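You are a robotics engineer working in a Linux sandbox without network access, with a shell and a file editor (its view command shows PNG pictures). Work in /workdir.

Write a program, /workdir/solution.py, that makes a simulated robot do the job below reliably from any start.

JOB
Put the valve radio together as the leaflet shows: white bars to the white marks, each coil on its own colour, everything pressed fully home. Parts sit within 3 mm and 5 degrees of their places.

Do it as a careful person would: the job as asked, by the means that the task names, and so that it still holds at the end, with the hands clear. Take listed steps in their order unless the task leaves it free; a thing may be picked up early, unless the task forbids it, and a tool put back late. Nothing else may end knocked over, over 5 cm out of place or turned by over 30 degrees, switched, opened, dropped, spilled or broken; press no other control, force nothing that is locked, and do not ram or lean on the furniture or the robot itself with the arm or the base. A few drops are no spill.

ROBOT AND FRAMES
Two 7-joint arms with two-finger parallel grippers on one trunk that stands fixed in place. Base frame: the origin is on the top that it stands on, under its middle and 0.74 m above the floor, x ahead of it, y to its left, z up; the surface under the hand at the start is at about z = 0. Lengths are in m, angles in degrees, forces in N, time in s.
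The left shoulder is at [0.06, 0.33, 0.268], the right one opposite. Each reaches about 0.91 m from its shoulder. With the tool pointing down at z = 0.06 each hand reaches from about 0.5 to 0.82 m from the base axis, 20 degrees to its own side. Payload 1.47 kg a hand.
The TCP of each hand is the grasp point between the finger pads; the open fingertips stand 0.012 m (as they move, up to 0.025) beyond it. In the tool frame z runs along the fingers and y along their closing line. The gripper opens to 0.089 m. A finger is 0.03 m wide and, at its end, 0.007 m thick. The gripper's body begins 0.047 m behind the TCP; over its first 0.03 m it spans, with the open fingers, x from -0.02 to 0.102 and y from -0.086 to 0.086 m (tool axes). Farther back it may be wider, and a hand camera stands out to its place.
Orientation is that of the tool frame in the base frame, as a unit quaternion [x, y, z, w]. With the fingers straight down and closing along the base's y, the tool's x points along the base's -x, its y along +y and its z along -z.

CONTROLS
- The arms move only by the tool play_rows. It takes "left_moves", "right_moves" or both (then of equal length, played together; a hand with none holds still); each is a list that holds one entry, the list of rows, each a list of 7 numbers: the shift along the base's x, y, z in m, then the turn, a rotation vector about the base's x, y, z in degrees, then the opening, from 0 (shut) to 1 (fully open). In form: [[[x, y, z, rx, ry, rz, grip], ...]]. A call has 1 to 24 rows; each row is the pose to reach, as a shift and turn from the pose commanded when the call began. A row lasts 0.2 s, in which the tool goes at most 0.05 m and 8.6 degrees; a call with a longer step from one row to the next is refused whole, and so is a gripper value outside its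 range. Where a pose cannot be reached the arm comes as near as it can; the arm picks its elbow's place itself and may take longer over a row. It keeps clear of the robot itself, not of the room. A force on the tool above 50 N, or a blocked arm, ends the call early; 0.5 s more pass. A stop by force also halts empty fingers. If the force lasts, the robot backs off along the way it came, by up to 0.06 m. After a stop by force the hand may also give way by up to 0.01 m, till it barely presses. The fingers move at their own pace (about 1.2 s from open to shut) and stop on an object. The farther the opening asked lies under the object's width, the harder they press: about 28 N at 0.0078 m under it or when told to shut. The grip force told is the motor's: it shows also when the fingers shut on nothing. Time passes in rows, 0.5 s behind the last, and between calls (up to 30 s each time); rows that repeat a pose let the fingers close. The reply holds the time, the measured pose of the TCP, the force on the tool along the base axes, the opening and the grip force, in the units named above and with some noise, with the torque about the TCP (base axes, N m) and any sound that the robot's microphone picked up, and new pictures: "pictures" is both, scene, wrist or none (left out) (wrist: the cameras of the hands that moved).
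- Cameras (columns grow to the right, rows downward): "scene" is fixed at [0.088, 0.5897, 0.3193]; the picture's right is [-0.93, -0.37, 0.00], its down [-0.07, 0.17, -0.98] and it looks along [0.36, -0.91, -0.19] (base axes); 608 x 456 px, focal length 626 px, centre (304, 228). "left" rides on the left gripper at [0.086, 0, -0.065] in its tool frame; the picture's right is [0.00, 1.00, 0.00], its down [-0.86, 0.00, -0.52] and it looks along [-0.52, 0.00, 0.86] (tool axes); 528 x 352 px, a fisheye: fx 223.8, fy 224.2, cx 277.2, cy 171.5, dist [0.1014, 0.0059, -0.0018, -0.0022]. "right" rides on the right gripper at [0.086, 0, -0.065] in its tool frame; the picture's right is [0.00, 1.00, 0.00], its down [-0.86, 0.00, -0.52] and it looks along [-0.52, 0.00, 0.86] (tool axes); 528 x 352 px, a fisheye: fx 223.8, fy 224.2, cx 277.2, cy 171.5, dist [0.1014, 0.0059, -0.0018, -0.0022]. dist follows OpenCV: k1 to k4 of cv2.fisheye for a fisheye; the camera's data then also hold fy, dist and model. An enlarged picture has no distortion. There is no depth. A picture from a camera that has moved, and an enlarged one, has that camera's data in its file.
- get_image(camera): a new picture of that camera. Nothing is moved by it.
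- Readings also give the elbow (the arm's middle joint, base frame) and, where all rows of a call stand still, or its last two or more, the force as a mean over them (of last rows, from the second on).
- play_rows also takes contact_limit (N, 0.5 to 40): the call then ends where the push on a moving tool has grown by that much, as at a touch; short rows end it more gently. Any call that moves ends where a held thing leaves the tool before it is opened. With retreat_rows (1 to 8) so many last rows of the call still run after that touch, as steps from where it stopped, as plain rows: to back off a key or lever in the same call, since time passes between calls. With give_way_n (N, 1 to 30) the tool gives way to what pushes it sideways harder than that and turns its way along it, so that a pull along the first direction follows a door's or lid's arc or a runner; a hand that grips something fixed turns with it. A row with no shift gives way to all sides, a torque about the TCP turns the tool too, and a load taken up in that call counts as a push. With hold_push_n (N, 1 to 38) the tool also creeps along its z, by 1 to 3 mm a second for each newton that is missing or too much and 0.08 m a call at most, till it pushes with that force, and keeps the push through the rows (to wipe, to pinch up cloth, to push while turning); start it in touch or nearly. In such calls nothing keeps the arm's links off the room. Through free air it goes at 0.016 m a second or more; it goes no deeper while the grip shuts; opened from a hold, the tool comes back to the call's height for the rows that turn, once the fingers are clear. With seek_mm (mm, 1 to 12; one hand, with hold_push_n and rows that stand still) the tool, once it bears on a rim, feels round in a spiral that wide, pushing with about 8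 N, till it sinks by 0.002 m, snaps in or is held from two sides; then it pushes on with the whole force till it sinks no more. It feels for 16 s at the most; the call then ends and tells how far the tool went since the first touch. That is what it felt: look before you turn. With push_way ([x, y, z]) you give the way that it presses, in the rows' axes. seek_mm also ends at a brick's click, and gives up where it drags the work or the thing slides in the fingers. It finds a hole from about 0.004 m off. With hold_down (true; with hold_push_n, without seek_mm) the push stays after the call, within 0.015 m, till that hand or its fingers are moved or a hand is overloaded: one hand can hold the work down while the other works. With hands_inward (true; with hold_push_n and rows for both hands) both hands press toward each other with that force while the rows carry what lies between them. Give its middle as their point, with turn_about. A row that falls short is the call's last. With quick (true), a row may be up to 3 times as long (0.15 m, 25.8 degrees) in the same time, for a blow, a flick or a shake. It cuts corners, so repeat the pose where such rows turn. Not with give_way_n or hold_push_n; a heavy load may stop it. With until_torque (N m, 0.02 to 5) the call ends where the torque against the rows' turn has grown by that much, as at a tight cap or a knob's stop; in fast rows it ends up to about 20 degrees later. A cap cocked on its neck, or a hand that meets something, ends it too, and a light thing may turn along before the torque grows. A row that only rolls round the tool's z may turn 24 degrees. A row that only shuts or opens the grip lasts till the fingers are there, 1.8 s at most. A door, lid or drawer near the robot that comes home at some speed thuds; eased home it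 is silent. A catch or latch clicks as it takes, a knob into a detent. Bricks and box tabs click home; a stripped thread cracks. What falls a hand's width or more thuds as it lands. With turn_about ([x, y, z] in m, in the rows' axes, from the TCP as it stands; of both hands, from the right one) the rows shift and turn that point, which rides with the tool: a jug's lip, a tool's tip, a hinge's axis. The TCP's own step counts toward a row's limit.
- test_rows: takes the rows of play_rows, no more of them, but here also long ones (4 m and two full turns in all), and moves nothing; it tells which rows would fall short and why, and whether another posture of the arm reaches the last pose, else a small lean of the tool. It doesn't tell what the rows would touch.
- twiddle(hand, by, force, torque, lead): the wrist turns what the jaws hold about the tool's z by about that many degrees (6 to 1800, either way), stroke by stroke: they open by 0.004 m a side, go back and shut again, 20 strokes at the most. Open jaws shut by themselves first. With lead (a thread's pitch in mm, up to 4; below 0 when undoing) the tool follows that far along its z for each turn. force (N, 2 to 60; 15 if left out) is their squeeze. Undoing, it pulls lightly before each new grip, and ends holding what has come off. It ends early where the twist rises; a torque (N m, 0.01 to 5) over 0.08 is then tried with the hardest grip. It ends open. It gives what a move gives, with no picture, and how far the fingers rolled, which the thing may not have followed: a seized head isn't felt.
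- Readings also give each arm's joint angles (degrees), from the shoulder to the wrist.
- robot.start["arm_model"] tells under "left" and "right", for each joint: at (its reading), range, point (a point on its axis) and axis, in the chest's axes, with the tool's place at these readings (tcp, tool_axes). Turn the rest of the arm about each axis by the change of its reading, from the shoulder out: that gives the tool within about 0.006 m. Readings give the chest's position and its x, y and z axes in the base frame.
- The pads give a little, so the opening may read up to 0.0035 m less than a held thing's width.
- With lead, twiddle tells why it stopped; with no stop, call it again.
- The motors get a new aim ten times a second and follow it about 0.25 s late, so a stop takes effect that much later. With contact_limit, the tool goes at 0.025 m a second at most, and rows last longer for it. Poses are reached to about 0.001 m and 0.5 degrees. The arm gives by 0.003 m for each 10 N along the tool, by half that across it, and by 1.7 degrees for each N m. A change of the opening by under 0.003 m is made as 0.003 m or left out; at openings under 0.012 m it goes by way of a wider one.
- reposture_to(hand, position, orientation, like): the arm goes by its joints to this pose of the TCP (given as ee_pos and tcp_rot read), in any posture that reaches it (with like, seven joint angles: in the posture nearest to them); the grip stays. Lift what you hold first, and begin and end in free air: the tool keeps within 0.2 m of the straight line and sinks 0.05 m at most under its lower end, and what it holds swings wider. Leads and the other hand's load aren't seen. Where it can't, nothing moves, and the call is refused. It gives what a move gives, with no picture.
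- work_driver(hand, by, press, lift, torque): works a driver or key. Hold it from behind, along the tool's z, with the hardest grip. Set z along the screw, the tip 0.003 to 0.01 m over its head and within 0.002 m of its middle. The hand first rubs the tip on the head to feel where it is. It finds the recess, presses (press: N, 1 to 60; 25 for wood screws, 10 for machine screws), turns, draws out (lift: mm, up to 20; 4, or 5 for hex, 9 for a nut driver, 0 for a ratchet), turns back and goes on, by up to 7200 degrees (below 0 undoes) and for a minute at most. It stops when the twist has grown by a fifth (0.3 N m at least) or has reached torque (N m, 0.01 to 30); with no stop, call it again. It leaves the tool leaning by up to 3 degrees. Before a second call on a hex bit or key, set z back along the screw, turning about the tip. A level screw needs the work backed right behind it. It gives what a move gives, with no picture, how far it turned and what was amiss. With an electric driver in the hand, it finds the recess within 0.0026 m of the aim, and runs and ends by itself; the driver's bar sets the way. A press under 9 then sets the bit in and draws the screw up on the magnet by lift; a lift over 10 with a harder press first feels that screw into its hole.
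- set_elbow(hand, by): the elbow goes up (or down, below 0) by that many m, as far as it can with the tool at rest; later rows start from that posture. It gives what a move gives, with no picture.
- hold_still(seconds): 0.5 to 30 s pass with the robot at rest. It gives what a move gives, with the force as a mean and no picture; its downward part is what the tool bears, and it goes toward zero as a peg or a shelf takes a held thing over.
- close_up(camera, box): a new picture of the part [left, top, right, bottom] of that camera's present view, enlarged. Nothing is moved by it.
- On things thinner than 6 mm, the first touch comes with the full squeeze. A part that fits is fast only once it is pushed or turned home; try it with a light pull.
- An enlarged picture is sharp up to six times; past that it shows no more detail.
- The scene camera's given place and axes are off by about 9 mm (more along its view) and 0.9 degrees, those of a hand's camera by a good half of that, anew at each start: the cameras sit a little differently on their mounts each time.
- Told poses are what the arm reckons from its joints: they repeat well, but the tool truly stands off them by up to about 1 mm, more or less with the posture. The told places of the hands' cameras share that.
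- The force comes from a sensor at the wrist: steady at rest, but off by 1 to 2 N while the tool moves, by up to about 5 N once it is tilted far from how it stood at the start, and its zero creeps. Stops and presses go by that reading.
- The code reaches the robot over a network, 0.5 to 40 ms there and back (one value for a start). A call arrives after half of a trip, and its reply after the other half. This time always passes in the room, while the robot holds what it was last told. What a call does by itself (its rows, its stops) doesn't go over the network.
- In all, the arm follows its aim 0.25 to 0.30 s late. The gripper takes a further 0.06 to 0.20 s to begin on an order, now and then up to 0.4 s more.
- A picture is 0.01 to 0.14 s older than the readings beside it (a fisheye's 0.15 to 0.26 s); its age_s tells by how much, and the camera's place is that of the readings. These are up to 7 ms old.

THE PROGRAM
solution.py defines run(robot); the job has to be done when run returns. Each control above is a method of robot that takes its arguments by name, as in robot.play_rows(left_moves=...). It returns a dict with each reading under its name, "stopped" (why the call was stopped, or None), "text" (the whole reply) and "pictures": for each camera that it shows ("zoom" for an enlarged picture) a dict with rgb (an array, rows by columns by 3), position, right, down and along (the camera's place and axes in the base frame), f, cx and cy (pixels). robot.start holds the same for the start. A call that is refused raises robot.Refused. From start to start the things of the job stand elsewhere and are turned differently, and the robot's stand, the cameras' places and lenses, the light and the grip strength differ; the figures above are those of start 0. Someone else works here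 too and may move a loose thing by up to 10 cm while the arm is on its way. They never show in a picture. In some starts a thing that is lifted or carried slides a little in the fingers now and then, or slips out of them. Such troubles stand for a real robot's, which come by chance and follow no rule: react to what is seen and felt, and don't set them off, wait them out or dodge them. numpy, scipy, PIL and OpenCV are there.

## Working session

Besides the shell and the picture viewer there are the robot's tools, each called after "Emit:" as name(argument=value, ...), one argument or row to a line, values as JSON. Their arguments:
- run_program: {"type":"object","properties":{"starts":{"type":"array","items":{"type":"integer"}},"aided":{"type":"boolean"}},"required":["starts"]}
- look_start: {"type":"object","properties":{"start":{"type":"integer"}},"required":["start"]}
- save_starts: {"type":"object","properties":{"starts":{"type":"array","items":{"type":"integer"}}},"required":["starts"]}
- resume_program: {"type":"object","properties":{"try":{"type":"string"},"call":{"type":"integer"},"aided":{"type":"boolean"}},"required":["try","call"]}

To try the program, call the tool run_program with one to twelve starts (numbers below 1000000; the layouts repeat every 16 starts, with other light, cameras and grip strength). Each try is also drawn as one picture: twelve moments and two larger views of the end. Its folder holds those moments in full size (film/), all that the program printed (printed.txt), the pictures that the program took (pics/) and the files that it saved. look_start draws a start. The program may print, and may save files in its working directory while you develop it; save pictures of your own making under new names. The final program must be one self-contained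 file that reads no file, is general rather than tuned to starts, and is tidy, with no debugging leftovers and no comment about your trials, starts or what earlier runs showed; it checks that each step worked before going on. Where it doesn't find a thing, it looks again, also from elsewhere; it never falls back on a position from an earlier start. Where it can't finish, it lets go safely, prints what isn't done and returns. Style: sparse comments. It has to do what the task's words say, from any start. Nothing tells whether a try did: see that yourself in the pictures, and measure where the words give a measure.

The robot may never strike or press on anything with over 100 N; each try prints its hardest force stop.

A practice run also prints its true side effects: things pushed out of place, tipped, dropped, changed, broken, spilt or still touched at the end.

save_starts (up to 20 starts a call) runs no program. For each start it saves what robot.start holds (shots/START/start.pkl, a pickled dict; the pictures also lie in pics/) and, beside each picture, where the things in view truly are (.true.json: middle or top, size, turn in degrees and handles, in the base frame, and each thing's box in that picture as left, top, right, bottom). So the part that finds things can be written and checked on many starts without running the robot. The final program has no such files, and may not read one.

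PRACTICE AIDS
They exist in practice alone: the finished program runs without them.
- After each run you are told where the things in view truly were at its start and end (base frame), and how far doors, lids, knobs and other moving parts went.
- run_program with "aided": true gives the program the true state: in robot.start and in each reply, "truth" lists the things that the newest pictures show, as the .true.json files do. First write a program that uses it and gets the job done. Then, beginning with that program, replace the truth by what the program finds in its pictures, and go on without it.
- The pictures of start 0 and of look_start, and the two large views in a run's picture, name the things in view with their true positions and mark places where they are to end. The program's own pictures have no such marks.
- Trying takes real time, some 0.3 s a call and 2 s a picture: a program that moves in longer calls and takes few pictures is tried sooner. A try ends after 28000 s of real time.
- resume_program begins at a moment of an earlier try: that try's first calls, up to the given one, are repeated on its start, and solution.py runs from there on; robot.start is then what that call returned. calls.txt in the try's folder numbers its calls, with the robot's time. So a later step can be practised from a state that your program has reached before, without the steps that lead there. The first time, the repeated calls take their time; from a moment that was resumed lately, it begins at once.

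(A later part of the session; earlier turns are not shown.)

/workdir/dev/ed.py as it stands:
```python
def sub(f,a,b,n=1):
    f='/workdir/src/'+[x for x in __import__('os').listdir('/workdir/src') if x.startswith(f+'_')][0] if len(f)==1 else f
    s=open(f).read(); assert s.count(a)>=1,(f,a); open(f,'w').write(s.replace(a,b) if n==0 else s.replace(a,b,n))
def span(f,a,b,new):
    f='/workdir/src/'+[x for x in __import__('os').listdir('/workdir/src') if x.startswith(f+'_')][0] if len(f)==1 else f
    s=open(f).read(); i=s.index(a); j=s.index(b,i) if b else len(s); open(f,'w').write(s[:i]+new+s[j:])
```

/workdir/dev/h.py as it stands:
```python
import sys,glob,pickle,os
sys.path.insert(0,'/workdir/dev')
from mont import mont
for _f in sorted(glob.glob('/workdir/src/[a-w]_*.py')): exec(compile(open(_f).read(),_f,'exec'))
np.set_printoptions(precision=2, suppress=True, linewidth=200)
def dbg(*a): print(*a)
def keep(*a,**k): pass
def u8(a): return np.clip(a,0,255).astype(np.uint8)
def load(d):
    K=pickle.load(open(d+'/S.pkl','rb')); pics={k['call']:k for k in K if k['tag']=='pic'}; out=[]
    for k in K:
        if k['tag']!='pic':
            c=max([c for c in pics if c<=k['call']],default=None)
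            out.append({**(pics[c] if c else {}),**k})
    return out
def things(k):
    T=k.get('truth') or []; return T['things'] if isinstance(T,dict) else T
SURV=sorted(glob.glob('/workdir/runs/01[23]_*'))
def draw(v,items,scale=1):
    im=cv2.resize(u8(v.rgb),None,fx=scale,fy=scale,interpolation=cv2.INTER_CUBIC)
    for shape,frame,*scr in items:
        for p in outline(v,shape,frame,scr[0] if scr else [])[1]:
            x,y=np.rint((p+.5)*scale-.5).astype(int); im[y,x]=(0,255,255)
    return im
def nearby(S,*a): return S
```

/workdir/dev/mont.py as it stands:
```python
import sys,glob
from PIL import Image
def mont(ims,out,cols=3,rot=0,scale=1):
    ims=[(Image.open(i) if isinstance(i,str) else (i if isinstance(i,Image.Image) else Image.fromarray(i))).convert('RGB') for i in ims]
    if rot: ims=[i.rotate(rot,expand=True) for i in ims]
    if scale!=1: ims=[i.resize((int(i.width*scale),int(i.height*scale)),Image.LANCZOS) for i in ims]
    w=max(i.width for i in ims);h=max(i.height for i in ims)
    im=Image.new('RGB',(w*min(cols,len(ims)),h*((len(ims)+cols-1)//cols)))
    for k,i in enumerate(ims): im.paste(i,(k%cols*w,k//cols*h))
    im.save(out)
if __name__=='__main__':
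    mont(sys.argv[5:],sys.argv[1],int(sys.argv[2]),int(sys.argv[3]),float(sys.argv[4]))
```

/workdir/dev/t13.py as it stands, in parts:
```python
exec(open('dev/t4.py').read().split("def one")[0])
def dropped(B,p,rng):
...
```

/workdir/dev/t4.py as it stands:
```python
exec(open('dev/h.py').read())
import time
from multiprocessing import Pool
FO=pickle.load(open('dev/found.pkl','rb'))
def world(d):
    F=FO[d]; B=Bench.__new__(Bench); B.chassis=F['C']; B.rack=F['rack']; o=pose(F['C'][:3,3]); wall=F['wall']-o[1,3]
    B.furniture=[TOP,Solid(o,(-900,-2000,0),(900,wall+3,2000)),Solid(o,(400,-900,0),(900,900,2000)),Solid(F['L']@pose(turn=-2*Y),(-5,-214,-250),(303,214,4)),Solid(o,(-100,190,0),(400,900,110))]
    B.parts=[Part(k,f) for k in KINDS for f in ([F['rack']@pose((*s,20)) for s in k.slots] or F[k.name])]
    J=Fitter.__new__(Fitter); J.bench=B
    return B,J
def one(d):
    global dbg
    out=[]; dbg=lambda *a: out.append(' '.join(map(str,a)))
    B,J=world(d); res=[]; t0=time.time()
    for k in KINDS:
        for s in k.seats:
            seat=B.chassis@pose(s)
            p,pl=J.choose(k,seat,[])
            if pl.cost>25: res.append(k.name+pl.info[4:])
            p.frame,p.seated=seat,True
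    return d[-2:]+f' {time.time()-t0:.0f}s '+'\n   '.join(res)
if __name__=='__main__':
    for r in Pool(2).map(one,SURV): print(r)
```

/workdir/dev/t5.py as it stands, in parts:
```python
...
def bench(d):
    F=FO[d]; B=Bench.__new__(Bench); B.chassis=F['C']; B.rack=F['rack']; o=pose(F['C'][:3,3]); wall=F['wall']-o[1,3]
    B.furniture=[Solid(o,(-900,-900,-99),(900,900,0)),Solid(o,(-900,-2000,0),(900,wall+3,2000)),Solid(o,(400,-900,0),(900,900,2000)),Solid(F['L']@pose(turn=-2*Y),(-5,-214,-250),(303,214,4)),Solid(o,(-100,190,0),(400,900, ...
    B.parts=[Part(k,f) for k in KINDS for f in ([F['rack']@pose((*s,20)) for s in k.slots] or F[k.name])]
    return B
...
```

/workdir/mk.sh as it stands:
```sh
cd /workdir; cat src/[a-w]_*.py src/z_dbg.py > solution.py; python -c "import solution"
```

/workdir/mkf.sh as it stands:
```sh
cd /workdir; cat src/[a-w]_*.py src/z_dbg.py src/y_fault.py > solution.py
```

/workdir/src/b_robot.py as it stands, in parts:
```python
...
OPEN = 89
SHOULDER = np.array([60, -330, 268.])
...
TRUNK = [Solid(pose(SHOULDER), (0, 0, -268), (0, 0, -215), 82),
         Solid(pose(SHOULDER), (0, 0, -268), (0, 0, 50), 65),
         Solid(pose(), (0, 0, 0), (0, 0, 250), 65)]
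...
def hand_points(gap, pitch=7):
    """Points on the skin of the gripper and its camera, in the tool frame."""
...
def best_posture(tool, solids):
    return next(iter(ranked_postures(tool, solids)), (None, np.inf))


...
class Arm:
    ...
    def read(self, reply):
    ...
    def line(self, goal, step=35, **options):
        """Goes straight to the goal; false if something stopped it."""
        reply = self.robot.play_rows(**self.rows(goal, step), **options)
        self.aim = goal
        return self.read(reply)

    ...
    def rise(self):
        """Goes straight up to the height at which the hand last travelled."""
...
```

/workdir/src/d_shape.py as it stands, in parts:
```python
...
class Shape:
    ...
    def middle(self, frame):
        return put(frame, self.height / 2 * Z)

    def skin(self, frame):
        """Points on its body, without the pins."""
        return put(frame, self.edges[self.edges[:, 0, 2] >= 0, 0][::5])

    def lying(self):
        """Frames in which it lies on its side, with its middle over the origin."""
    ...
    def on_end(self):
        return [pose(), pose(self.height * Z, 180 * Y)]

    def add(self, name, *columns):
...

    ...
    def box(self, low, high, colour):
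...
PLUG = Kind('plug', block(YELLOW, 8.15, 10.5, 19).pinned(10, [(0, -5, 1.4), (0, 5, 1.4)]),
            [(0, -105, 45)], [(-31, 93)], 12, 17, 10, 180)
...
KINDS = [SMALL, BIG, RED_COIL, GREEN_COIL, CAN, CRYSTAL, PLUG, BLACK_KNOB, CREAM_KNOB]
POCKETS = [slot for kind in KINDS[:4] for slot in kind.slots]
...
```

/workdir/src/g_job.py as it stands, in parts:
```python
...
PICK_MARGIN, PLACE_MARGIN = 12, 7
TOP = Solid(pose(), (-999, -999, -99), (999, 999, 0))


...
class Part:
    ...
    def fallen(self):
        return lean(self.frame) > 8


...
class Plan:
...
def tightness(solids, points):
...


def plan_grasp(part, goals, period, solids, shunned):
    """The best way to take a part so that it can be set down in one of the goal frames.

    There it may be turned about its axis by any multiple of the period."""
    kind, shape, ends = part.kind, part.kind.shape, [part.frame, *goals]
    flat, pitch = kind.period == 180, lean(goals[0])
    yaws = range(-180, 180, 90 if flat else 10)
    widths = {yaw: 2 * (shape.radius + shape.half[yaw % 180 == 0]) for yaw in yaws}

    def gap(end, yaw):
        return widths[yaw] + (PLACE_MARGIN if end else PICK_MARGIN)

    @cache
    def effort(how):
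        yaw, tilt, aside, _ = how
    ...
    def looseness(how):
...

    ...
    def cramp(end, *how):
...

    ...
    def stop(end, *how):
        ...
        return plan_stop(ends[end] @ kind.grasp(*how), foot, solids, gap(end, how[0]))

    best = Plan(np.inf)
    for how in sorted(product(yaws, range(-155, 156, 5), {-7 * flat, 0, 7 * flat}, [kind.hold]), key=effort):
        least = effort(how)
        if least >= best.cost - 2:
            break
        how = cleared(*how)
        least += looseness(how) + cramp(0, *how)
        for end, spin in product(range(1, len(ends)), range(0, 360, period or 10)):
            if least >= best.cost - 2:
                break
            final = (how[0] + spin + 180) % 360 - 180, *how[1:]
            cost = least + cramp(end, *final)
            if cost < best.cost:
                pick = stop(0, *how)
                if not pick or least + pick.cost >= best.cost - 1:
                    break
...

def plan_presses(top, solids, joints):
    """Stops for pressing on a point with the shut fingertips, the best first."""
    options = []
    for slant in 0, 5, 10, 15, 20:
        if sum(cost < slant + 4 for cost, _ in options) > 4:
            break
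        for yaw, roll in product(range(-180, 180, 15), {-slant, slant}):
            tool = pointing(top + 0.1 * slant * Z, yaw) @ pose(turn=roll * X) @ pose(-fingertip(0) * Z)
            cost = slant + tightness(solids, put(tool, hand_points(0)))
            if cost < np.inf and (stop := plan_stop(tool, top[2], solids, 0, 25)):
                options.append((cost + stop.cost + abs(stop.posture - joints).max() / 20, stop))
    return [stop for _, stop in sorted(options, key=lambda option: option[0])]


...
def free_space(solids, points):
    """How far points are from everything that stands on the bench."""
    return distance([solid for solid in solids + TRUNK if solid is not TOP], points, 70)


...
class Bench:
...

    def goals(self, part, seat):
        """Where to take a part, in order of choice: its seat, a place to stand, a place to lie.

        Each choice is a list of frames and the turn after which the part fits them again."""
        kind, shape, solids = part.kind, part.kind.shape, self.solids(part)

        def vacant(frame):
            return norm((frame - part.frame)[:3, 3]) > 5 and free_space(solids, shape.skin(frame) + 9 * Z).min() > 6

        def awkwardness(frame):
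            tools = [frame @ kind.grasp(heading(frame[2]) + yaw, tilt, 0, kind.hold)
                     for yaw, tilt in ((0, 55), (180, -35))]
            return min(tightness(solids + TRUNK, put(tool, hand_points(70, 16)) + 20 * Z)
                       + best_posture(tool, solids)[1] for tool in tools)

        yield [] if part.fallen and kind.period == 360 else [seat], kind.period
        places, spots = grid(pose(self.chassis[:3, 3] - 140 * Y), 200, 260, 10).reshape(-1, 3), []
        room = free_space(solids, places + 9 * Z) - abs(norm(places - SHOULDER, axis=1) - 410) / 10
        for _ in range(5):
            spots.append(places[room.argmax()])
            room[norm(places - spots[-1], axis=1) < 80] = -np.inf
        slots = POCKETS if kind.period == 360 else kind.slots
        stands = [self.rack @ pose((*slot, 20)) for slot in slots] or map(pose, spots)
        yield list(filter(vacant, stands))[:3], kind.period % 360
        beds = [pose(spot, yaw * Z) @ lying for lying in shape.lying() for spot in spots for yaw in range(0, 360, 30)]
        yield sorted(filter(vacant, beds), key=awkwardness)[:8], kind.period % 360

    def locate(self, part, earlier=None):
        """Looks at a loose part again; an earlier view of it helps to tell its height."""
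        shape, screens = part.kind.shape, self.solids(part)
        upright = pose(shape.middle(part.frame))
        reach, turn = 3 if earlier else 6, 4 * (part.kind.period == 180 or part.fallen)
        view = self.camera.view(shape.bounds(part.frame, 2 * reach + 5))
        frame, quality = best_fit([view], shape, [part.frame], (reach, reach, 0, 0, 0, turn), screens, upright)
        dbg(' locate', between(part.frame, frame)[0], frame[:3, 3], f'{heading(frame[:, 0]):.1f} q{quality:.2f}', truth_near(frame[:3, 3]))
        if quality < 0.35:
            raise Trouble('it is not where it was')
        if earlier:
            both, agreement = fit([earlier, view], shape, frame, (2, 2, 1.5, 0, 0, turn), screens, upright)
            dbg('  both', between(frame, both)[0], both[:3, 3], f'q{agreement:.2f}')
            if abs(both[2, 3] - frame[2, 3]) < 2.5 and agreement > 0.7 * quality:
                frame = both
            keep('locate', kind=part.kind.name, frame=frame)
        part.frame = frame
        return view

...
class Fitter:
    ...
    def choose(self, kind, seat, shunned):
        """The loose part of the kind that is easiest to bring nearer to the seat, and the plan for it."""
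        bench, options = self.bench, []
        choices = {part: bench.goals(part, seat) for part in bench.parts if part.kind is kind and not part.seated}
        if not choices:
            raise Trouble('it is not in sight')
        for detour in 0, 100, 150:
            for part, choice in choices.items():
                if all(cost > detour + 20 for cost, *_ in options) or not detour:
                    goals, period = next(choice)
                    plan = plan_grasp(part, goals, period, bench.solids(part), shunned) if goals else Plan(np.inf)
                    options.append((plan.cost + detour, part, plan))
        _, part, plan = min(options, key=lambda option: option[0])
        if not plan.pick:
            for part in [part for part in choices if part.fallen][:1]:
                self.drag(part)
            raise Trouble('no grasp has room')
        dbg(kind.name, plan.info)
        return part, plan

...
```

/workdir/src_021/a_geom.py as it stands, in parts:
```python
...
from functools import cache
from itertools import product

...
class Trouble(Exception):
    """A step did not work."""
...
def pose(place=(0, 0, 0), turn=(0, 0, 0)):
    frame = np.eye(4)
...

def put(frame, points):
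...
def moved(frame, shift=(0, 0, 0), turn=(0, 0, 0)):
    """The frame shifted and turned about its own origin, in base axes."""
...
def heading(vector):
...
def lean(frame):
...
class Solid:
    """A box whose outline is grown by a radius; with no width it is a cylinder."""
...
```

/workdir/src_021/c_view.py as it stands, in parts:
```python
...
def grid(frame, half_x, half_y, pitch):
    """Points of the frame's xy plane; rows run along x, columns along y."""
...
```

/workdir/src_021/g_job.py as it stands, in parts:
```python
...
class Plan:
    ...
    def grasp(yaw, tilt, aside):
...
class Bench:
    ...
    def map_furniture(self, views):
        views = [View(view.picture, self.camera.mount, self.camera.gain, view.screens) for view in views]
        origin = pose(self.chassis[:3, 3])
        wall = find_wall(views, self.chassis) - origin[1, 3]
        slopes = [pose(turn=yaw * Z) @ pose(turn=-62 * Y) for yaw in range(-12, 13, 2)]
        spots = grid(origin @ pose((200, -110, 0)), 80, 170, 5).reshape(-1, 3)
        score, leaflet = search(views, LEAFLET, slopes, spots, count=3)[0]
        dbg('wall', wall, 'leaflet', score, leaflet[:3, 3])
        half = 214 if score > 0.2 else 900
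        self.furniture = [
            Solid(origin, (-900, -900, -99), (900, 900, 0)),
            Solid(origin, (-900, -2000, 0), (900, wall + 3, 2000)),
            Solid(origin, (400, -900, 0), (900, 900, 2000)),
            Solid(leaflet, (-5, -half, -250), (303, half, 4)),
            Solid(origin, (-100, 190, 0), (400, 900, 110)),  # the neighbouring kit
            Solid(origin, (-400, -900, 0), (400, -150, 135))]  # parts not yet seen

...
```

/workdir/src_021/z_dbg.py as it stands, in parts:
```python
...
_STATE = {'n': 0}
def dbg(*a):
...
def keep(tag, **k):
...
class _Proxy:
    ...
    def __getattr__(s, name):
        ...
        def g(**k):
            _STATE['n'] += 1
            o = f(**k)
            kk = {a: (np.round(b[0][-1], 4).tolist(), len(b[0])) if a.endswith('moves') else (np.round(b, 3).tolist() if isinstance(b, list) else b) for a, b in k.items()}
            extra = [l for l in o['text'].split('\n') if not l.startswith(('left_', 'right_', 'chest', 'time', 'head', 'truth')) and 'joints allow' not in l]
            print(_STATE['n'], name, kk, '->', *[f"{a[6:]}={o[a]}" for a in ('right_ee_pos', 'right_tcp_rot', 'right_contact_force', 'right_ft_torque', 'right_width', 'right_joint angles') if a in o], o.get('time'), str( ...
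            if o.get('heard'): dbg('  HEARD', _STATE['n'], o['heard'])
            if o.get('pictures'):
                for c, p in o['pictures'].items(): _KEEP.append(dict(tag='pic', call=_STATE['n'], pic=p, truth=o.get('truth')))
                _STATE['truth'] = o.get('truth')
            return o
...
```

```bash
cd /workdir && cat > /tmp/e4.py <<'E'
exec(open('dev/ed.py').read())
sub('g',"TOP = Solid(pose(), (-999, -999, -99), (999, 999, 0))\n","")
sub('g',"""            TOP,
""","""            Solid(origin, (-900, -900, -99), (900, 900, 0)),
""")
sub('g',"if solid is not TOP]","if solid.box[1, 2] > 5]")
sub('/workdir/dev/t4.py',"TOP","Solid(o,(-900,-900,-99),(900,900,0))")
sub('a',"import product","import islice, product")
span('g',"    def goals(","    def locate(",'''    def plans(self, part, seat, shunned):
        """Plans to take a part to its seat, else to a place to stand, else to a handier place to lie."""
        kind, shape, solids = part.kind, part.kind.shape, self.solids(part)

        def vacant(frame):
            return norm((frame - part.frame)[:3, 3]) > 5 and free_space(solids, shape.skin(frame) + 9 * Z).min() > 6

        def awkwardness(bed):
            tools = [bed @ kind.grasp(round(heading(bed[2])) + yaw, tilt, 0, kind.hold)
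                     for yaw, tilt in ((0, 55), (180, -35))]
            return min(tightness(solids + TRUNK, put(tool, hand_points(70, 16)) + 20 * Z)
                       + best_posture(tool, solids)[1] for tool in tools)

        def onward(part, shunned=()):
            bar_known = kind.period < 360 or not part.fallen
            yield plan_grasp(part, [seat] * bar_known, kind.period, solids, shunned)
            yield plan_grasp(part, stands, kind.period % 360, solids, shunned)

        places, spots = grid(pose(self.chassis[:3, 3] - 140 * Y), 200, 260, 10).reshape(-1, 3), []
        room = free_space(solids, places + 9 * Z) - abs(norm(places - SHOULDER, axis=1) - 410) / 10
        for _ in range(5):
            spots.append(places[room.argmax()])
            room[norm(places - spots[-1], axis=1) < 80] = -np.inf
        slots = POCKETS if kind.period == 360 else kind.slots
        stands = list(filter(vacant, [self.rack @ pose((*slot, 20)) for slot in slots] or map(pose, spots)))
        yield from onward(part, shunned)
        beds = [pose(spot, yaw * Z) @ lying for lying in shape.lying() for spot in spots for yaw in range(0, 360, 30)]
        beds = (bed for bed in sorted(filter(vacant, beds), key=awkwardness)[:40]
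                if any(plan.cost < 70 for plan in onward(Part(kind, bed))))
        yield plan_grasp(part, list(islice(beds, 8)), kind.period % 360, solids, shunned)

''')
sub('g',"return lean(self.frame) > 8","return bool(lean(self.frame) > 8)")
sub('g','''any multiple of the period."""
''','''any multiple of the period."""
    if not goals:
        return Plan(np.inf)
''')
span('g',"        choices = {part: bench.goals(","        _, part, plan = min(options","""        choices = {part: bench.plans(part, seat, shunned)
                   for part in bench.parts if part.kind is kind and not part.seated}
        if not choices:
            raise Trouble('it is not in sight')
        for detour in 0, 100, 150:
            if all(cost > detour + 20 for cost, *_ in options):
                for part, plans in choices.items():
                    plan = next(plans)
                    options.append((plan.cost + detour, part, plan))
""")
E
python /tmp/e4.py && sh mk.sh && cat > /tmp/t.py <<'E'
exec(open('dev/t4.py').read().split("def one")[0])
B,J=world(SURV[2]); J.drag=lambda p:None
for k in KINDS:
    for f in k.shape.lying(): print(k.name, lean(f), k.shape.middle(f), f[2,:3])
for k in KINDS[:6]:
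    for p,s in zip([p for p in B.parts if p.kind is k],k.seats): p.frame,p.seated=B.chassis@pose(s),True
p=[p for p in B.parts if p.kind is PLUG][0]
p.frame=pose((440,-400,0),30*Z)@PLUG.shape.on_end()[1]
src=open('src/g_job.py').read(); i=src.index('def plan_grasp'); j=src.index('def plan_presses')
exec(src[i:j].replace("        least += looseness(how) + cramp(0, *how)","        least += looseness(how) + cramp(0, *how)\n        if part.frame[2,2]<-.9 and how[0]==0: print(np.round(how,1), looseness(how), cramp(0,*how), min(cramp(e,y,*how[1:]) for e in range(1,len(ends)) for y in (0,-180)))"))
try: J.choose(PLUG,B.chassis@pose(PLUG.seats[0]),[])
except Trouble as e: print(e)
E
python /tmp/t.py | head -40
```

```text
small valve 87.0 [ 0.    0.   16.02] [-1.    0.    0.05]
big valve 84.0 [ 0.    0.   19.97] [-0.99  0.    0.1 ]
red coil 89.99999999999999 [ 0.    0.   15.15] [-1.  0.  0.]
green coil 89.99999999999999 [ 0.    0.   15.15] [-1.  0.  0.]
can 89.99999999999999 [ 0.   0.  22.5] [-1.  0.  0.]
crystal 89.99999999999999 [0.  0.  5.5] [-1.  0.  0.]
crystal 89.99999999999999 [ 0.  0. 10.] [-0.  1.  0.]
plug 89.99999999999999 [0.   0.   7.65] [-1.  0.  0.]
plug 89.99999999999999 [ 0.  0. 10.] [-0.  1.  0.]
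black knob 89.99999999999999 [ 0.    0.   18.85] [-1.  0.  0.]
cream knob 89.99999999999999 [ 0.    0.   11.85] [-1.  0.  0.]
[   0.  -135.    -7.3   -1.6] 2.9498564879429763 inf inf
[  0.  135.    7.3  -1.6] 2.949856487942952 inf 14.283612435280823
[   0.  -130.    -6.8   -2. ] 1.8250973866904554 inf inf
[  0.  130.    6.8 -11.1] inf inf 13.880207868074807
[   0.  -140.   -16.8   -1. ] inf inf inf
[  0.  140.    7.7  -1. ] 3.0371189202647573 inf 14.526523169900294
[   0.  -125.    -6.1   -2.3] 0.41429809826034447 inf inf
[   0.  -145.   -28.5   -0.3] inf inf 18.983247836356053
[  0.  125.    6.1 -22.8] inf inf 13.919832933803347
[  0.  145.    8.   -0.3] 2.2348217746819903 0.0 14.584885909260471
[   0.  -120.    -5.3   -2.5] 0 inf 13.852804330126443
[  0.  120.    5.3 -34.7] inf inf 13.852804330126531
[   0.  -150.   -40.5    0.5] inf inf 14.873188080449342
[  0.  150.    8.2   0.5] 0.9731501972716369 0.0 14.443694613682068
[   0.  -135.    -7.3   -1.6] 2.9498564879429763 inf inf
[   0.  -135.    -7.3   -1.6] 2.9498564879429763 inf inf
[  0.  135.    7.3  -1.6] 2.949856487942952 inf 14.283612435280823
[  0.  135.    7.3  -1.6] 2.949856487942952 inf 14.283612435280823
[   0.  -115.    -4.4   -2.5] 0 inf 13.715309744457086
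[  0.  115.    4.4 -46.3] inf inf 13.715309744457171
[   0.  -155.   -52.1    1.4] inf inf inf
[  0.  155.    8.2   1.4] 0.03826436026767376 0.0 inf
[   0. -130.   -7.   -2.] 2.262529016968277 inf inf
[   0.  -130.    -6.8   -2. ] 1.8250973866904554 inf inf
[  0.  130.    6.8 -11.1] inf inf 13.880207868074807
[  0.  130.    7.  -11.1] inf inf 12.749868249359789
[   0.  -140.   -16.8   -1. ] inf inf inf
[   0.  -140.   -16.8   -1. ] inf inf inf
[  0.  140.    7.7  -1. ] 3.0371189202647573 inf 14.526523169900294
```

```bash
cd /workdir && time python dev/t13.py 0 | tr -s '\n' | grep -v '^[.d]*$'; python dev/t13.py 100 | tr -s '\n' | grep -v '^[.d]*$'; cat > src/y_fault.py <<'E'


# ================================================================ dev fault injection
_FAULT = dict(p=0.3)
_carry = Fitter.carry
def _faulty_carry(self, part, stop):
    arm = self.arm
    if not hasattr(self, 'rng'):
        self.rng = np.random.default_rng(int(arm.robot.start['pictures']['right']['rgb'].sum())); self.tried = set()
    key = (part.kind.name, sum(p.seated for p in self.bench.parts))
    first = key not in self.tried
    self.tried.add(key)
    if not first or self.rng.random() > _FAULT.get(part.kind.name, _FAULT['p']):
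        return _carry(self, part, stop)
    arm.rise()
    way = (stop.above - arm.aim)[:3, 3] * (1, 1, 0) * max(0, self.rng.uniform(-0.4, 0.9))
    turn = self.rng.normal(0, 7, 3) * (1, 1, 0)
    arm.line(moved(arm.aim, way * 0.7, turn))
    arm.gap = min(OPEN, arm.width + 8)
    arm.line(moved(arm.aim, way * 0.3), 15)
    dbg('DROPPED', _STATE['n'], part.kind.name, arm.tool[:3, 3]); keep('drop', kind=part.kind.name, at=arm.tool)
    raise Trouble('it slipped out of the fingers')
Fitter.carry = _faulty_carry
E
python - <<'E'
import pickle
K=pickle.load(open('/workdir/runs/013_start16/S.pkl','rb'))
print([k['pic']['rgb'].shape for k in K if k['tag']=='pic'][:5])
E
cat dev/show2.py dev/show4.py dev/d.sh; df -h /workdir | tail -1; free -m
```

```text
17 cream knob [ 183. -439.] l90 h-119 c11: FAIL
23 plug [ 450. -179.] l180 h-38 c30: drag s10 4s drag s0 4s drag s0 4s drag s0 4s drag s0 4s drag s0 4s drag s0 4s
19 crystal [ 173. -385.] l90 h9 c4: drag s20 6s drag s20 6s drag s20 7s drag s20 7s drag s10 7s drag s10 7s drag s0 7s
20 plug [ 224. -224.] l180 h-115 c2: FAIL
26 can [ 223. -224.] l90 h-1 c3: FAIL
31 small valve [ 487. -204.] l87 h74 c5: drag s0 6s drag s0 6s stand t-45 c46 0s seat t5 c6 0s
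[(352, 528, 3), (528, 528, 3), (528, 528, 3), (528, 528, 3), (528, 528, 3)]
exec(open('dev/h.py').read())
KD={k.name:k for k in KINDS}
def hands(d):
    K=load(d); out=[]; V=[]
    for k in K:
        if k['tag']=='view': V.append(k)
        if k['tag']=='hand': k['V']=V[-2:]; out.append(k)
    return out
def views_of(k):
    vs=[View(v['pic'],v['mount'],v['gain'],fingers(k['tool'],k['width'])) for v in k['V']]
    for v,e in zip(vs,k['eyes']): v.frame=e
    return vs
def screens_of(k): return CHASSIS.solids(k['chassis'])+[s for n,f in k['parts'] for s in KD[n].shape.solids(f)]
def tiles(ims,n,name='v/show.png'):
    h=max(i.shape[0] for i in ims); w=max(i.shape[1] for i in ims)
    out=np.zeros((h*-(-len(ims)//n),w*n,3),np.uint8)
    for j,im in enumerate(ims): out[j//n*h:j//n*h+im.shape[0],j%n*w:j%n*w+im.shape[1]]=im
    cv2.imwrite(name,out[...,::-1])
def crop(v,k,frame,H=520):
    sh=KD[k['kind']].shape; px=v.project(put(frame,sh.edges[:,0])); lo=(px.min(0)-14).clip(0).astype(int); hi=(px.max(0)+14).astype(int)
    s=H/(hi[1]-lo[1]); im=cv2.resize(u8(v.rgb)[lo[1]:hi[1],lo[0]:hi[0]],None,fx=s,fy=s,interpolation=cv2.INTER_CUBIC); im=u8(255*(im/255.)**.7)
    for p in outline(v,sh,frame,screens_of(k))[1]:
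        x,y=np.rint((p-lo+.5)*s-.5).astype(int)
        if 0<=y<im.shape[0] and 0<=x<im.shape[1]: im[y,x]=(0,255,255)
    return im
if __name__=='__main__':
    ims=[]
    for a in sys.argv[1:]:
        d,i=a.split(':'); H=hands('runs/'+d)
        for i in i.split(','):
            k=H[int(i)]; ims+=[crop(v,k,k['frame']) for v in views_of(k)]
    H=max(i.shape[0] for i in ims); cv2.imwrite('v/show.png',np.hstack([np.pad(i,((0,H-i.shape[0]),(0,0),(0,0))) for i in ims])[...,::-1])
exec(open('dev/show2.py').read().split("if __name")[0])
ims=[]
for a in sys.argv[1:]:
    d,i=a.split(':'); H=hands('runs/'+d)
    for i in i.split(','):
        k=H[int(i)]; ims+=[crop(v,k,k['frame'],330)[:,:330] for v in views_of(k)]
tiles(ims,4)
# usage: d.sh run from to
sed -n "$2,$3p" /workdir/runs/$1/detail.txt | sed "s/tcp_rot=[^]]*\]//; s/ft_torque=[^]]*\]//; s/{'right_moves': //; s/'orientation': [^]]*\]//; s/'hand': 'right', //; s/ee_pos=//; s/contact_force=/F/; s/joint angles=/q/; s/'hardest press of base, trunk or arm so far: /HP/; s/'stops so far[^']*'//; s/; the commanded pose is now the measured one//; s/, /,/g; s/  */ /g" | cut -c1-${4:-330}
/dev/vda        252G  1.9G   80G   3% /
               total        used        free      shared  buff/cache   available
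Mem:            3984         355        3641          13         205        3628
Swap:              0           0           0
real	2m44.585s
user	5m8.196s
sys	0m0.167s
```

```bash
cd /workdir && python - <<'E'
exec(open('dev/ed.py').read())
sub('z',"pic=p, truth","pic={**p, 'rgb': cv2.imencode('.png', p['rgb'])[1].tobytes()}, truth")
sub('/workdir/dev/h.py',"    for k in K:\n        if k['tag']!='pic':","    for k in pics.values():\n        if isinstance(k['pic']['rgb'],bytes): k['pic']['rgb']=cv2.imdecode(np.frombuffer(k['pic']['rgb'],np.uint8),1)\n    for k in K:\n        if k['tag']!='pic':")
E
sh mkf.sh && python -c "import solution"
```

```text
(no output)
```

Emit:
run_program(
  starts=[1024,1026],
  aided=true,
)

```text
start 1024: the program ran to its end; ended at 8994 s after 4740 calls; force stops 1, the hardest at 50 N; side effects: none; picture: runs/022_start1024/film.png
truly, at the start (base frame, m): radio chassis middle [0.323, -0.065, 0.028], turned -90.0 degrees; small valve middle [0.346, -0.267, 0.055], turned 88.0 degrees; small valve middle [0.341, -0.392, 0.055], turned 88.0 degrees; small valve middle [0.339, -0.452, 0.055], turned 88.0 degrees; big valve middle [0.344, -0.329, 0.068], turned 88.0 degrees; red coil middle [0.282, -0.326, 0.042], turned 88.0 degrees; green coil middle [0.277, -0.45, 0.042], turned 88.0 degrees; screening can middle [0.415, -0.368, 0.037], turned 90.0 degrees; screening can middle [0.497, -0.447, 0.037], turned 92.0 degrees; brown crystal middle [0.279, -0.39, 0.03], turned 88.0 degrees; yellow voltage plug middle [0.284, -0.264, 0.025], turned 88.0 degrees; small cream knob middle [0.414, -0.236, 0.01], turned 113.0 degrees; big black knob middle [0.41, -0.302, 0.01], turned 92.0 degrees; small cream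 knob middle [0.461, -0.205, 0.01], turned 63.0 degrees; valve block middle [0.311, -0.358, 0.01], turned -92.0 degrees; leaflet middle [0.604, -0.177, 0.133], turned -86.0 degrees
truly, at the end (base frame, m): radio chassis middle [0.323, -0.065, 0.028], turned -90.0 degrees; small valve middle [0.389, -0.24, 0.016], turned 34.0 degrees; small valve middle [0.339, -0.394, 0.055], turned 92.0 degrees; small valve middle [0.32, -0.531, 0.016], turned -78.0 degrees; big valve middle [0.131, -0.215, 0.02], turned -107.0 degrees; red coil middle [0.323, 0.03, 0.072], turned 90.0 degrees; green coil middle [0.323, -0.047, 0.072], turned 90.0 degrees; screening can middle [0.173, -0.296, 0.022], turned 123.0 degrees; screening can middle [0.497, -0.447, 0.037], turned 92.0 degrees; brown crystal middle [0.322, -0.227, 0.02], turned -142.0 degrees; yellow voltage plug middle [0.27, -0.295, 0.031], turned -56.0 degrees; small cream knob middle [0.419, -0.231, 0.01], turned 113.0 degrees; big black knob middle [0.266, -0.077, 0.055], turned 78.0 degrees; small cream knob middle [0.346, -0.071, 0.054], turned 35.0 degrees; teal cell middle [0.27, 0.242, 0.038], turned 160.0 degrees; teal cell middle [0.27, 0.2, 0.038], turned 90.0 degrees
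Not done: small valve at (55, 103) on the chassis: it does not go in
Not done: small valve at (55, 37) on the chassis: it does not go in
Not done: small valve at (55, -29) on the chassis: it does not go in
Not done: big valve at (55, -99) on the chassis: no free way there
Not done: can at (0, 95) on the chassis: it does not go in
Not done: can at (0, 18) on the chassis: it does not go in
Not done: crystal at (0, -50) on the chassis: no grasp has room
Not done: plug at (0, -105) on the chassis: no free way there
Not done: cream knob at (-57, 92) on the chassis: it is not where it was
Not done: cream knob at (-57, -98) on the chassis: it is not where it was

start 1026: the program ran to its end; ended at 7593 s after 4578 calls; force stops 0; side effects: none; picture: runs/022_start1026/film.png
truly, at the start (base frame, m): radio chassis middle [0.323, -0.065, 0.028], turned -90.0 degrees; small valve middle [0.303, -0.261, 0.055], turned 89.0 degrees; small valve middle [0.299, -0.387, 0.055], turned 89.0 degrees; small valve middle [0.298, -0.447, 0.055], turned 89.0 degrees; big valve middle [0.301, -0.323, 0.068], turned 89.0 degrees; red coil middle [0.239, -0.322, 0.042], turned 89.0 degrees; green coil middle [0.236, -0.446, 0.042], turned 89.0 degrees; screening can middle [0.411, -0.384, 0.037], turned 94.0 degrees; screening can middle [0.38, -0.455, 0.037], turned 76.0 degrees; brown crystal middle [0.237, -0.386, 0.03], turned 89.0 degrees; yellow voltage plug middle [0.241, -0.26, 0.025], turned 89.0 degrees; small cream knob middle [0.398, -0.238, 0.01], turned 92.0 degrees; big black knob middle [0.405, -0.299, 0.01], turned 82.0 degrees; small cream knob middle [0.47, -0.168, 0.01], turned 91.0 degrees; leaflet middle [0.596, -0.243, 0.133], turned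 -89.0 degrees; teal cell middle [0.316, 0.158, 0.038], turned 10.0 degrees
truly, at the end (base frame, m): radio chassis middle [0.323, -0.065, 0.028], turned -90.0 degrees; small valve middle [0.256, -0.286, 0.036], turned 109.0 degrees; small valve middle [0.3, -0.388, 0.055], turned 87.0 degrees; small valve middle [0.296, -0.447, 0.055], turned 90.0 degrees; big valve middle [0.477, -0.31, 0.019], turned -14.0 degrees; red coil middle [0.323, 0.03, 0.072], turned 90.0 degrees; green coil middle [0.323, -0.047, 0.072], turned 90.0 degrees; screening can middle [0.399, -0.273, 0.023], turned -65.0 degrees; screening can middle [0.164, -0.435, 0.022], turned 105.0 degrees; brown crystal middle [0.205, -0.42, 0.012], turned 88.0 degrees; yellow voltage plug middle [0.323, -0.17, 0.05], turned -90.0 degrees; small cream knob middle [0.398, -0.234, 0.01], turned 86.0 degrees; big black knob middle [0.266, -0.077, 0.055], turned 116.0 degrees; small cream knob middle [0.163, -0.115, 0.012], turned 90.0 degrees; teal cell middle [0.27, 0.242, 0.038], turned 160.0 degrees; teal cell middle [0.27, 0.2, 0.038], turned 90.0 degrees
Not done: small valve at (55, 103) on the chassis: it does not go in
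Not done: small valve at (55, 37) on the chassis: it does not go in
Not done: small valve at (55, -29) on the chassis: it does not go in
Not done: big valve at (55, -99) on the chassis: no free way there
Not done: can at (0, 95) on the chassis: it does not go in
Not done: can at (0, 18) on the chassis: it does not go in
Not done: crystal at (0, -50) on the chassis: it is not in sight
Not done: cream knob at (-57, 92) on the chassis: no free way there
Not done: cream knob at (-57, -98) on the chassis: no free way there
```

```bash
cd /workdir; head -60 runs/022_start1024/log.txt | cut -c1-200; tail -n1 runs/022_*/log.txt
```

```text
  jump [380. 330. 350.] [ -0. -31.   0. 125.   0.  85.  90.] [-1. -0.  1.  0.  1.  0. -1.]
  jump [ 366. -264.  363.] [-38. -24.  41. 110.   8. 104. 154.] [ 1.  0. -0. -0. -0. -0.  0.]
chassis match 0.8183996677398682
wall -492.00000000000006 leaflet 0.5977679036712749 [ 522.23 -200.13    0.  ]
  jump [347.  23. 170.] [ 86.  27. -35.  97.   1.  88. 150.] [-1. -1.  2.  0. -1. -0.  1.]
  jump [262. -63. 164.] [ 30. -33.  33. 158.  -1.  41.  66.] [-0. -0.  0.  0.  0.  0. -0.]
  jump [331. -60. 200.] [ 10. -11.  36. 130.  -0.  66. -44.] [ 3.  0. -2.  0. -1. -0.  1.]
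  jump [ 365. -128.  154.] [ 81. -23. -57. 145.   2.  49. -94.] [-2.  1.  2. -0.  1.  0. -1.]
  jump [339. -69. 191.] [  33.  -17.   11.  141.   -0.   52. -136.] [ 0.  0. -0.  0. -0. -0.  0.]
calib [28, 28, 28, 28, 28] [ 4.91 -4.91 10.49  0.06  0.7  -0.4 ] [322.62 -65.79  -0.28] [-0.11  0.07  0.57] 0.20196813350594311 [0.38 0.03]
  jump [ 381. -196.  243.] [ 14. -38.  12. 152.   0.  50.  24.] [-0.  0.  0. -0.  0.  0. -0.]
wall -480.0 leaflet 0.8006155728073809 [ 508.66 -185.4    -0.28]
  jump [ 381. -196.  262.] [ 15. -39.  11. 149.  -0.  53.  24.] [-1.  0.  1. -0.  1.  0. -1.]
  jump [ 372. -401.  262.] [  0. -42. -18. 149.   1.  60. -50.] [ 0. -0. -0.  0. -0.  0.  0.]
  jump [ 263. -395.  268.] [ -11.  -53.  -12.  150.    0.   85. -108.] [ 2. -0. -1.  0. -1.  0.  1.]
rack 0.424589922932129 [ 310.73 -358.17   -0.28] -2.175088192563588
 found small valve [(0.63, [338.0, -453.0]), (0.62, [341.0, -393.0]), (0.62, [345.0, -267.0])]
 found big valve [(0.56, [343.0, -329.0])]
 found red coil [(0.72, [281.0, -326.0])]
 found green coil [(0.68, [276.0, -450.0])]
 found crystal [(0.8, [278.0, -390.0])]
 found plug [(0.75, [283.0, -264.0])]
 found can []
 found can [(0.67, [496.0, -447.0]), (0.65, [415.0, -368.0]), (0.13, [511.0, -463.0])]
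 found black knob []
 found black knob [(0.71, [409.0, -302.0]), (0.15, [408.0, -237.0]), (0.15, [459.0, -204.0])]
 found cream knob []
 found cream knob [(0.61, [460.0, -205.0]), (0.57, [412.0, -236.0]), (0.1, [234.0, -507.0])]
witness 0.5866681804857479
small valve plan [-40.0, 0.0, 0.0, 49.0] goal 1 [378.  37.  44.] pitch 0 -40 cost 2 loose 0 tight 1 0 stops 0 0 lift 170 145
  jump [ 345. -267.  250.] [  11.  -37.    1.  146.    1.   71. -126.] [ 1.  0. -1. -0. -1.  0.  1.]
  room 36.0 
  slack 16.8
 locate [0.15 0.13 0.  ] [ 345.37 -266.77   19.72] -2.2 q0.62 TRUTH small valve [ 346. -267.   55.] yaw 88.0 tilt 0
 locate [0.03 0.13 0.  ] [ 345.4  -266.64   19.72] -2.2 q0.60 TRUTH small valve [ 346. -267.   55.] yaw 88.0 tilt 0
  both [-0.11  0.03  0.36] [ 345.28 -266.61   20.07] q0.62
 gripped 32.4 [-0.58 -0.09 -0.17] [-0.11  0.04 -0.28]
  HEARD 51 thud
DROPPED 51 small valve [ 352.2 -197.8  249.8]
trouble in hand: it slipped out of the fingers
TROUBLE it slipped out of the fingers
  jump [ 381. -196.  262.] [ 15. -39.  11. 149.  -0.  53.  24.] [-0. -0.  0.  0.  0. -0. -0.]
  jump [ 372. -401.  262.] [  0. -42. -18. 149.   1.  60. -50.] [ 0. -0. -0. -0. -0.  0. -0.]
  jump [ 263. -395.  268.] [ -11.  -53.  -12.  150.    0.   85. -108.] [ 2. -0. -1. -0. -1.  0.  1.]
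rack 0.4456980484965207 [ 310.74 -358.65   -0.28] -2.3027070384477253
 found small valve [(0.66, [338.0, -453.0]), (0.61, [341.0, -393.0]), (0.12, [346.0, -264.0])]
 found big valve [(0.57, [343.0, -329.0]), (0.58, [343.0, -329.0])]
 found red coil [(0.74, [281.0, -327.0]), (0.74, [281.0, -327.0])]
 found green coil [(0.66, [276.0, -451.0]), (0.66, [276.0, -451.0])]
 found crystal [(0.8, [278.0, -391.0]), (0.8, [278.0, -391.0])]
 found plug [(0.73, [283.0, -265.0]), (0.73, [283.0, -265.0])]
 found can [(0.64, [496.0, -447.0]), (0.71, [415.0, -368.0])]
 found black knob [(0.08, [411.0, -304.0])]
 found black knob [(0.72, [420.0, -316.0]), (0.19, [417.0, -232.0]), (0.16, [394.0, -249.0])]
 found cream knob [(0.7, [460.0, -205.0]), (0.65, [417.0, -233.0])]
  jump [193. -84. 262.] [ 43. -27.  20. 134.   1.  87. 150.] [-3. -0.  2. -0.  1.  0. -1.]
  jump [494.   5. 262.] [  25.   30.   14.   70.    1.   96. -152.] [-2. -0.  3.  1. -1. -0.  0.]
 candidate small valve 0.44 [ 394.25 -246.7    17.52] 101 -50
  jump [ 371. -238.  190.] [   9.  -35.   12.  157.   -1.   48. -140.] [ 1.  0. -1.  0. -1. -0.  1.]
  jump [ 398. -271.  190.] [ 32. -24. -27. 145.   2.  57.  86.] [-3.  1.  3. -0.  2.  0. -1.]
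==> runs/022_start1024/log.txt <==
calls 4740 real 9416 cpu 3834 MB 688

==> runs/022_start1026/log.txt <==
calls 4578 real 7572 cpu 2363 MB 721
```

```bash
cd /workdir && cat > dev/l.sh <<'E'
# usage: l.sh run from to  (filtered log lines)
grep -v '^  jump\|^  room\|^  slack\|^ found\|^rack\|^   push\|^  both\|^ chassis' /workdir/runs/$1/log.txt | sed 's/  */ /g' | sed -n "$2,$3p" | cut -c1-${4:-170}
E
sh dev/l.sh 022_start1024 14 75
```

```text
 candidate small valve 0.44 [ 394.25 -246.7 17.52] 101 -50
 settled 3 0.52 [ 393.4 -247.11 16.85] 102 -51 TRUTH small valve [ 390. -242. 19.] yaw 82.0 tilt 102
small valve plan [10.0, 0.0, 0.0, 49.0] goal 1 [378. 37. 44.] pitch 0 10 cost 8 loose 0 tight 0 0 stops 0 0 lift 170 145
 locate [-0.56 0.59 0. ] [ 337.74 -452.65 19.72] -2.2 q0.59 TRUTH small valve [ 339. -453. 55.] yaw 88.0 tilt 0
 locate [-0.14 0.13 0. ] [ 337.6 -452.52 19.72] -2.2 q0.61 TRUTH small valve [ 339. -453. 55.] yaw 88.0 tilt 0
 gripped 32.0 [-0.2 0.48 0.13] [0.1 0.24 0.09]
 key 0.1 q0.66
 in hand [-0.17 0.61 0.26] [-0. -0.17 0.47] q0.65 at [377.99 37.94 129.62] -0.6 TRUTH small valve [378. 39. 165.] yaw 90.0 tilt 0
 not in reach at the seat
 key 0.1 q0.64
 in hand [-0.22 -0.19 -0.07] [0.02 0.08 0.02] q0.66 at [377.54 37.4 129.99] -0.1 TRUTH small valve [378. 38. 165.] yaw 90.0 tilt 0
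 not in reach at the seat
 key 0.2 q0.60
 in hand [0.29 0.21 0.09] [-0.11 -0.01 -0.31] q0.65 at [377.81 37.75 130.3 ] 0.2 TRUTH small valve [378. 38. 165.] yaw 90.0 tilt 0
 not in reach at the seat
 key 0.1 q0.61
 in hand [-0.04 -0.06 -0.05] [ 0.06 -0. 0.14] q0.66 at [377.66 37.6 130.05] 0.0 TRUTH small valve [378. 38. 165.] yaw 90.0 tilt 0
 not in reach at the seat
 key -0.2 q0.61
 in hand [-0.11 0.11 0.09] [-0.26 -0.01 -0.54] q0.66 at [377.85 38.03 129.85] 0.6 TRUTH small valve [378. 38. 165.] yaw 90.0 tilt 0
 not in reach at the seat
trouble in hand: it does not go in
 in hand [-0.89 -0.25 -1.1 ] [ 0.28 -1.56 1.26] q0.63 at [ 338.26 -452.6 131.25] -3.4 TRUTH small valve [ 338. -452. 165.] yaw 87.0 tilt 1
 not in reach at the seat
 in hand [-0.22 -0.18 -0. ] [-0.11 -0.1 -0.23] q0.65 at [ 337.66 -452.65 130.13] -1.8 TRUTH small valve [ 338. -453. 164.] yaw 89.0 tilt 2
 not in reach at the seat
 in hand [-0.11 0.06 -0.04] [0. 0.02 0.11] q0.65 at [ 337.55 -452.57 129.67] -2.0 TRUTH small valve [ 338. -453. 164.] yaw 89.0 tilt 2
 not in reach at the seat
 in hand [0.29 0.02 0.16] [ 0.03 -0.02 0.11] q0.64 at [ 337.36 -452.5 130.21] -2.1 TRUTH small valve [ 338. -452. 164.] yaw 89.0 tilt 2
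 not in reach at the seat
 in hand [-0.43 0.21 -0.16] [-0.04 -0.23 -0.18] q0.63 at [ 337.66 -452.13 130.56] -1.9 TRUTH small valve [ 338. -452. 165.] yaw 89.0 tilt 2
 not in reach at the seat
TROUBLE it does not go in
small valve plan [140.0, 0.0, 0.0, 49.0] goal 1 [378. 37. 44.] pitch 0 140 cost 12 loose 0 tight 0 0 stops 0 0 lift 170 145
 locate [-0.78 0.18 0. ] [ 340.18 -392.69 19.72] -2.2 q0.59 TRUTH small valve [ 341. -393. 55.] yaw 88.0 tilt 0
 locate [ 0.04 -0.2 0. ] [ 340.22 -392.89 19.72] -2.2 q0.61 TRUTH small valve [ 341. -393. 55.] yaw 88.0 tilt 0
 bar from 35 -2.5
small valve plan [140.0, 0.0, 0.0, 49.0] goal 1 [378. 37. 44.] pitch 0 140 cost 12 loose 0 tight 0 0 stops 0 0 lift 170 145
 locate [-0.16 0.2 0. ] [ 340.13 -392.7 20.01] -2.2 q0.60 TRUTH small valve [ 341. -393. 55.] yaw 88.0 tilt 0
 locate [ 0.16 -0.13 0. ] [ 340.28 -392.84 20.01] -2.2 q0.62 TRUTH small valve [ 341. -393. 55.] yaw 88.0 tilt 0
 gripped 32.4 [-0.38 -0.05 0.15] [-0.11 0.04 -0.02]
 key -1.4 q0.58
 in hand [-0.24 0.49 0.82] [-0.16 -0.19 0.11] q0.63 at [377.28 36.75 129.34] -0.1 TRUTH small valve [377. 37. 165.] yaw 90.0 tilt 0
 not in reach at the seat
 key -0.6 q0.58
 in hand [-0.02 -0.25 -0.19] [-0.13 -0.09 0.71] q0.62 at [377.83 37.46 130.53] -0.8 TRUTH small valve [378. 38. 166.] yaw 90.0 tilt 0
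 not in reach at the seat
 key -0.1 q0.57
 in hand [-0.14 0.23 -0.05] [-0.09 -0.17 0.49] q0.62 at [377.39 37.13 130.08] -0.6 TRUTH small valve [378. 38. 165.] yaw 90.0 tilt 0
 not in reach at the seat
 key -0.6 q0.58
 in hand [ 0.11 -0.14 -0.03] [ 0.08 0.25 -0.65] q0.64 at [377.87 37.08 130.01] 0.7 TRUTH small valve [378. 38. 165.] yaw 91.0 tilt 1
 not in reach at the seat
 key -1.2 q0.54
 in hand [ 0.14 0.23 -0.03] [ 0.06 -0.11 0.1 ] q0.63 at [377.82 37.39 129.94] 0.1 TRUTH small valve [378. 38. 165.] yaw 90.0 tilt 0
 not in reach at the seat
trouble in hand: it does not go in
 in hand [ 1.17 -0.15 -0.82] [-0.05 -0.64 -1.37] q0.69 at [ 341.16 -393.46 131.07] -1.1 TRUTH small valve [ 340. -392. 165.] yaw 88.0 tilt 0
 not in reach at the seat
 in hand [0.26 0.08 0.05] [-0.01 -0.02 0.84] q0.69 at [ 340.54 -392.66 129.94] -2.9 TRUTH small valve [ 339. -391. 164.] yaw 87.0 tilt 1
 not in reach at the seat
 in hand [-0.25 -0.37 0. ] [ 0.1 -0.01 -1.35] q0.70 at [ 340.22 -391.89 130.54] -0.8 TRUTH small valve [ 339. -391. 165.] yaw 87.0 tilt 1
```

```bash
cd /workdir && grep -B2 'not in reach at' runs/022_start1024/log.txt | head -8; diff src_021/b_robot.py runs/021_start1001/solution.py | grep -c . ; grep -n "reaches" runs/021_start1001/solution.py; grep -c 'not in reach at' runs/021_*/log.txt; grep test_rows runs/022_start1024/detail.txt | sed -n 3p | cut -c1-900
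```

```text
  room -11.0 
  slack 34.7
 not in reach at the seat
--
  room -11.0 
  slack 34.7
 not in reach at the seat
--
1238
304:    def reaches(self, goal, solids):
1207:            if not arm.reaches(moved(plan.pick.tool, -2 * Z), bench.solids()):
1319:            if not arm.reaches(moved(goal, pushing[0] * Z), self.bench.solids()):
1378:            if not arm.reaches(moved(stop.tool, -14 * Z), bench.solids()):
runs/021_start1001/log.txt:40
runs/021_start1003/log.txt:40
runs/021_start1004/log.txt:20
runs/021_start1005/log.txt:20
runs/021_start1006/log.txt:20
runs/021_start1013/log.txt:25
196 test_rows {'right_moves': ([0.0, 0.0, -0.1721, 0.0, 0.0, 0.0, 0.5056], 6)} -> None ['every row is in reach']
```

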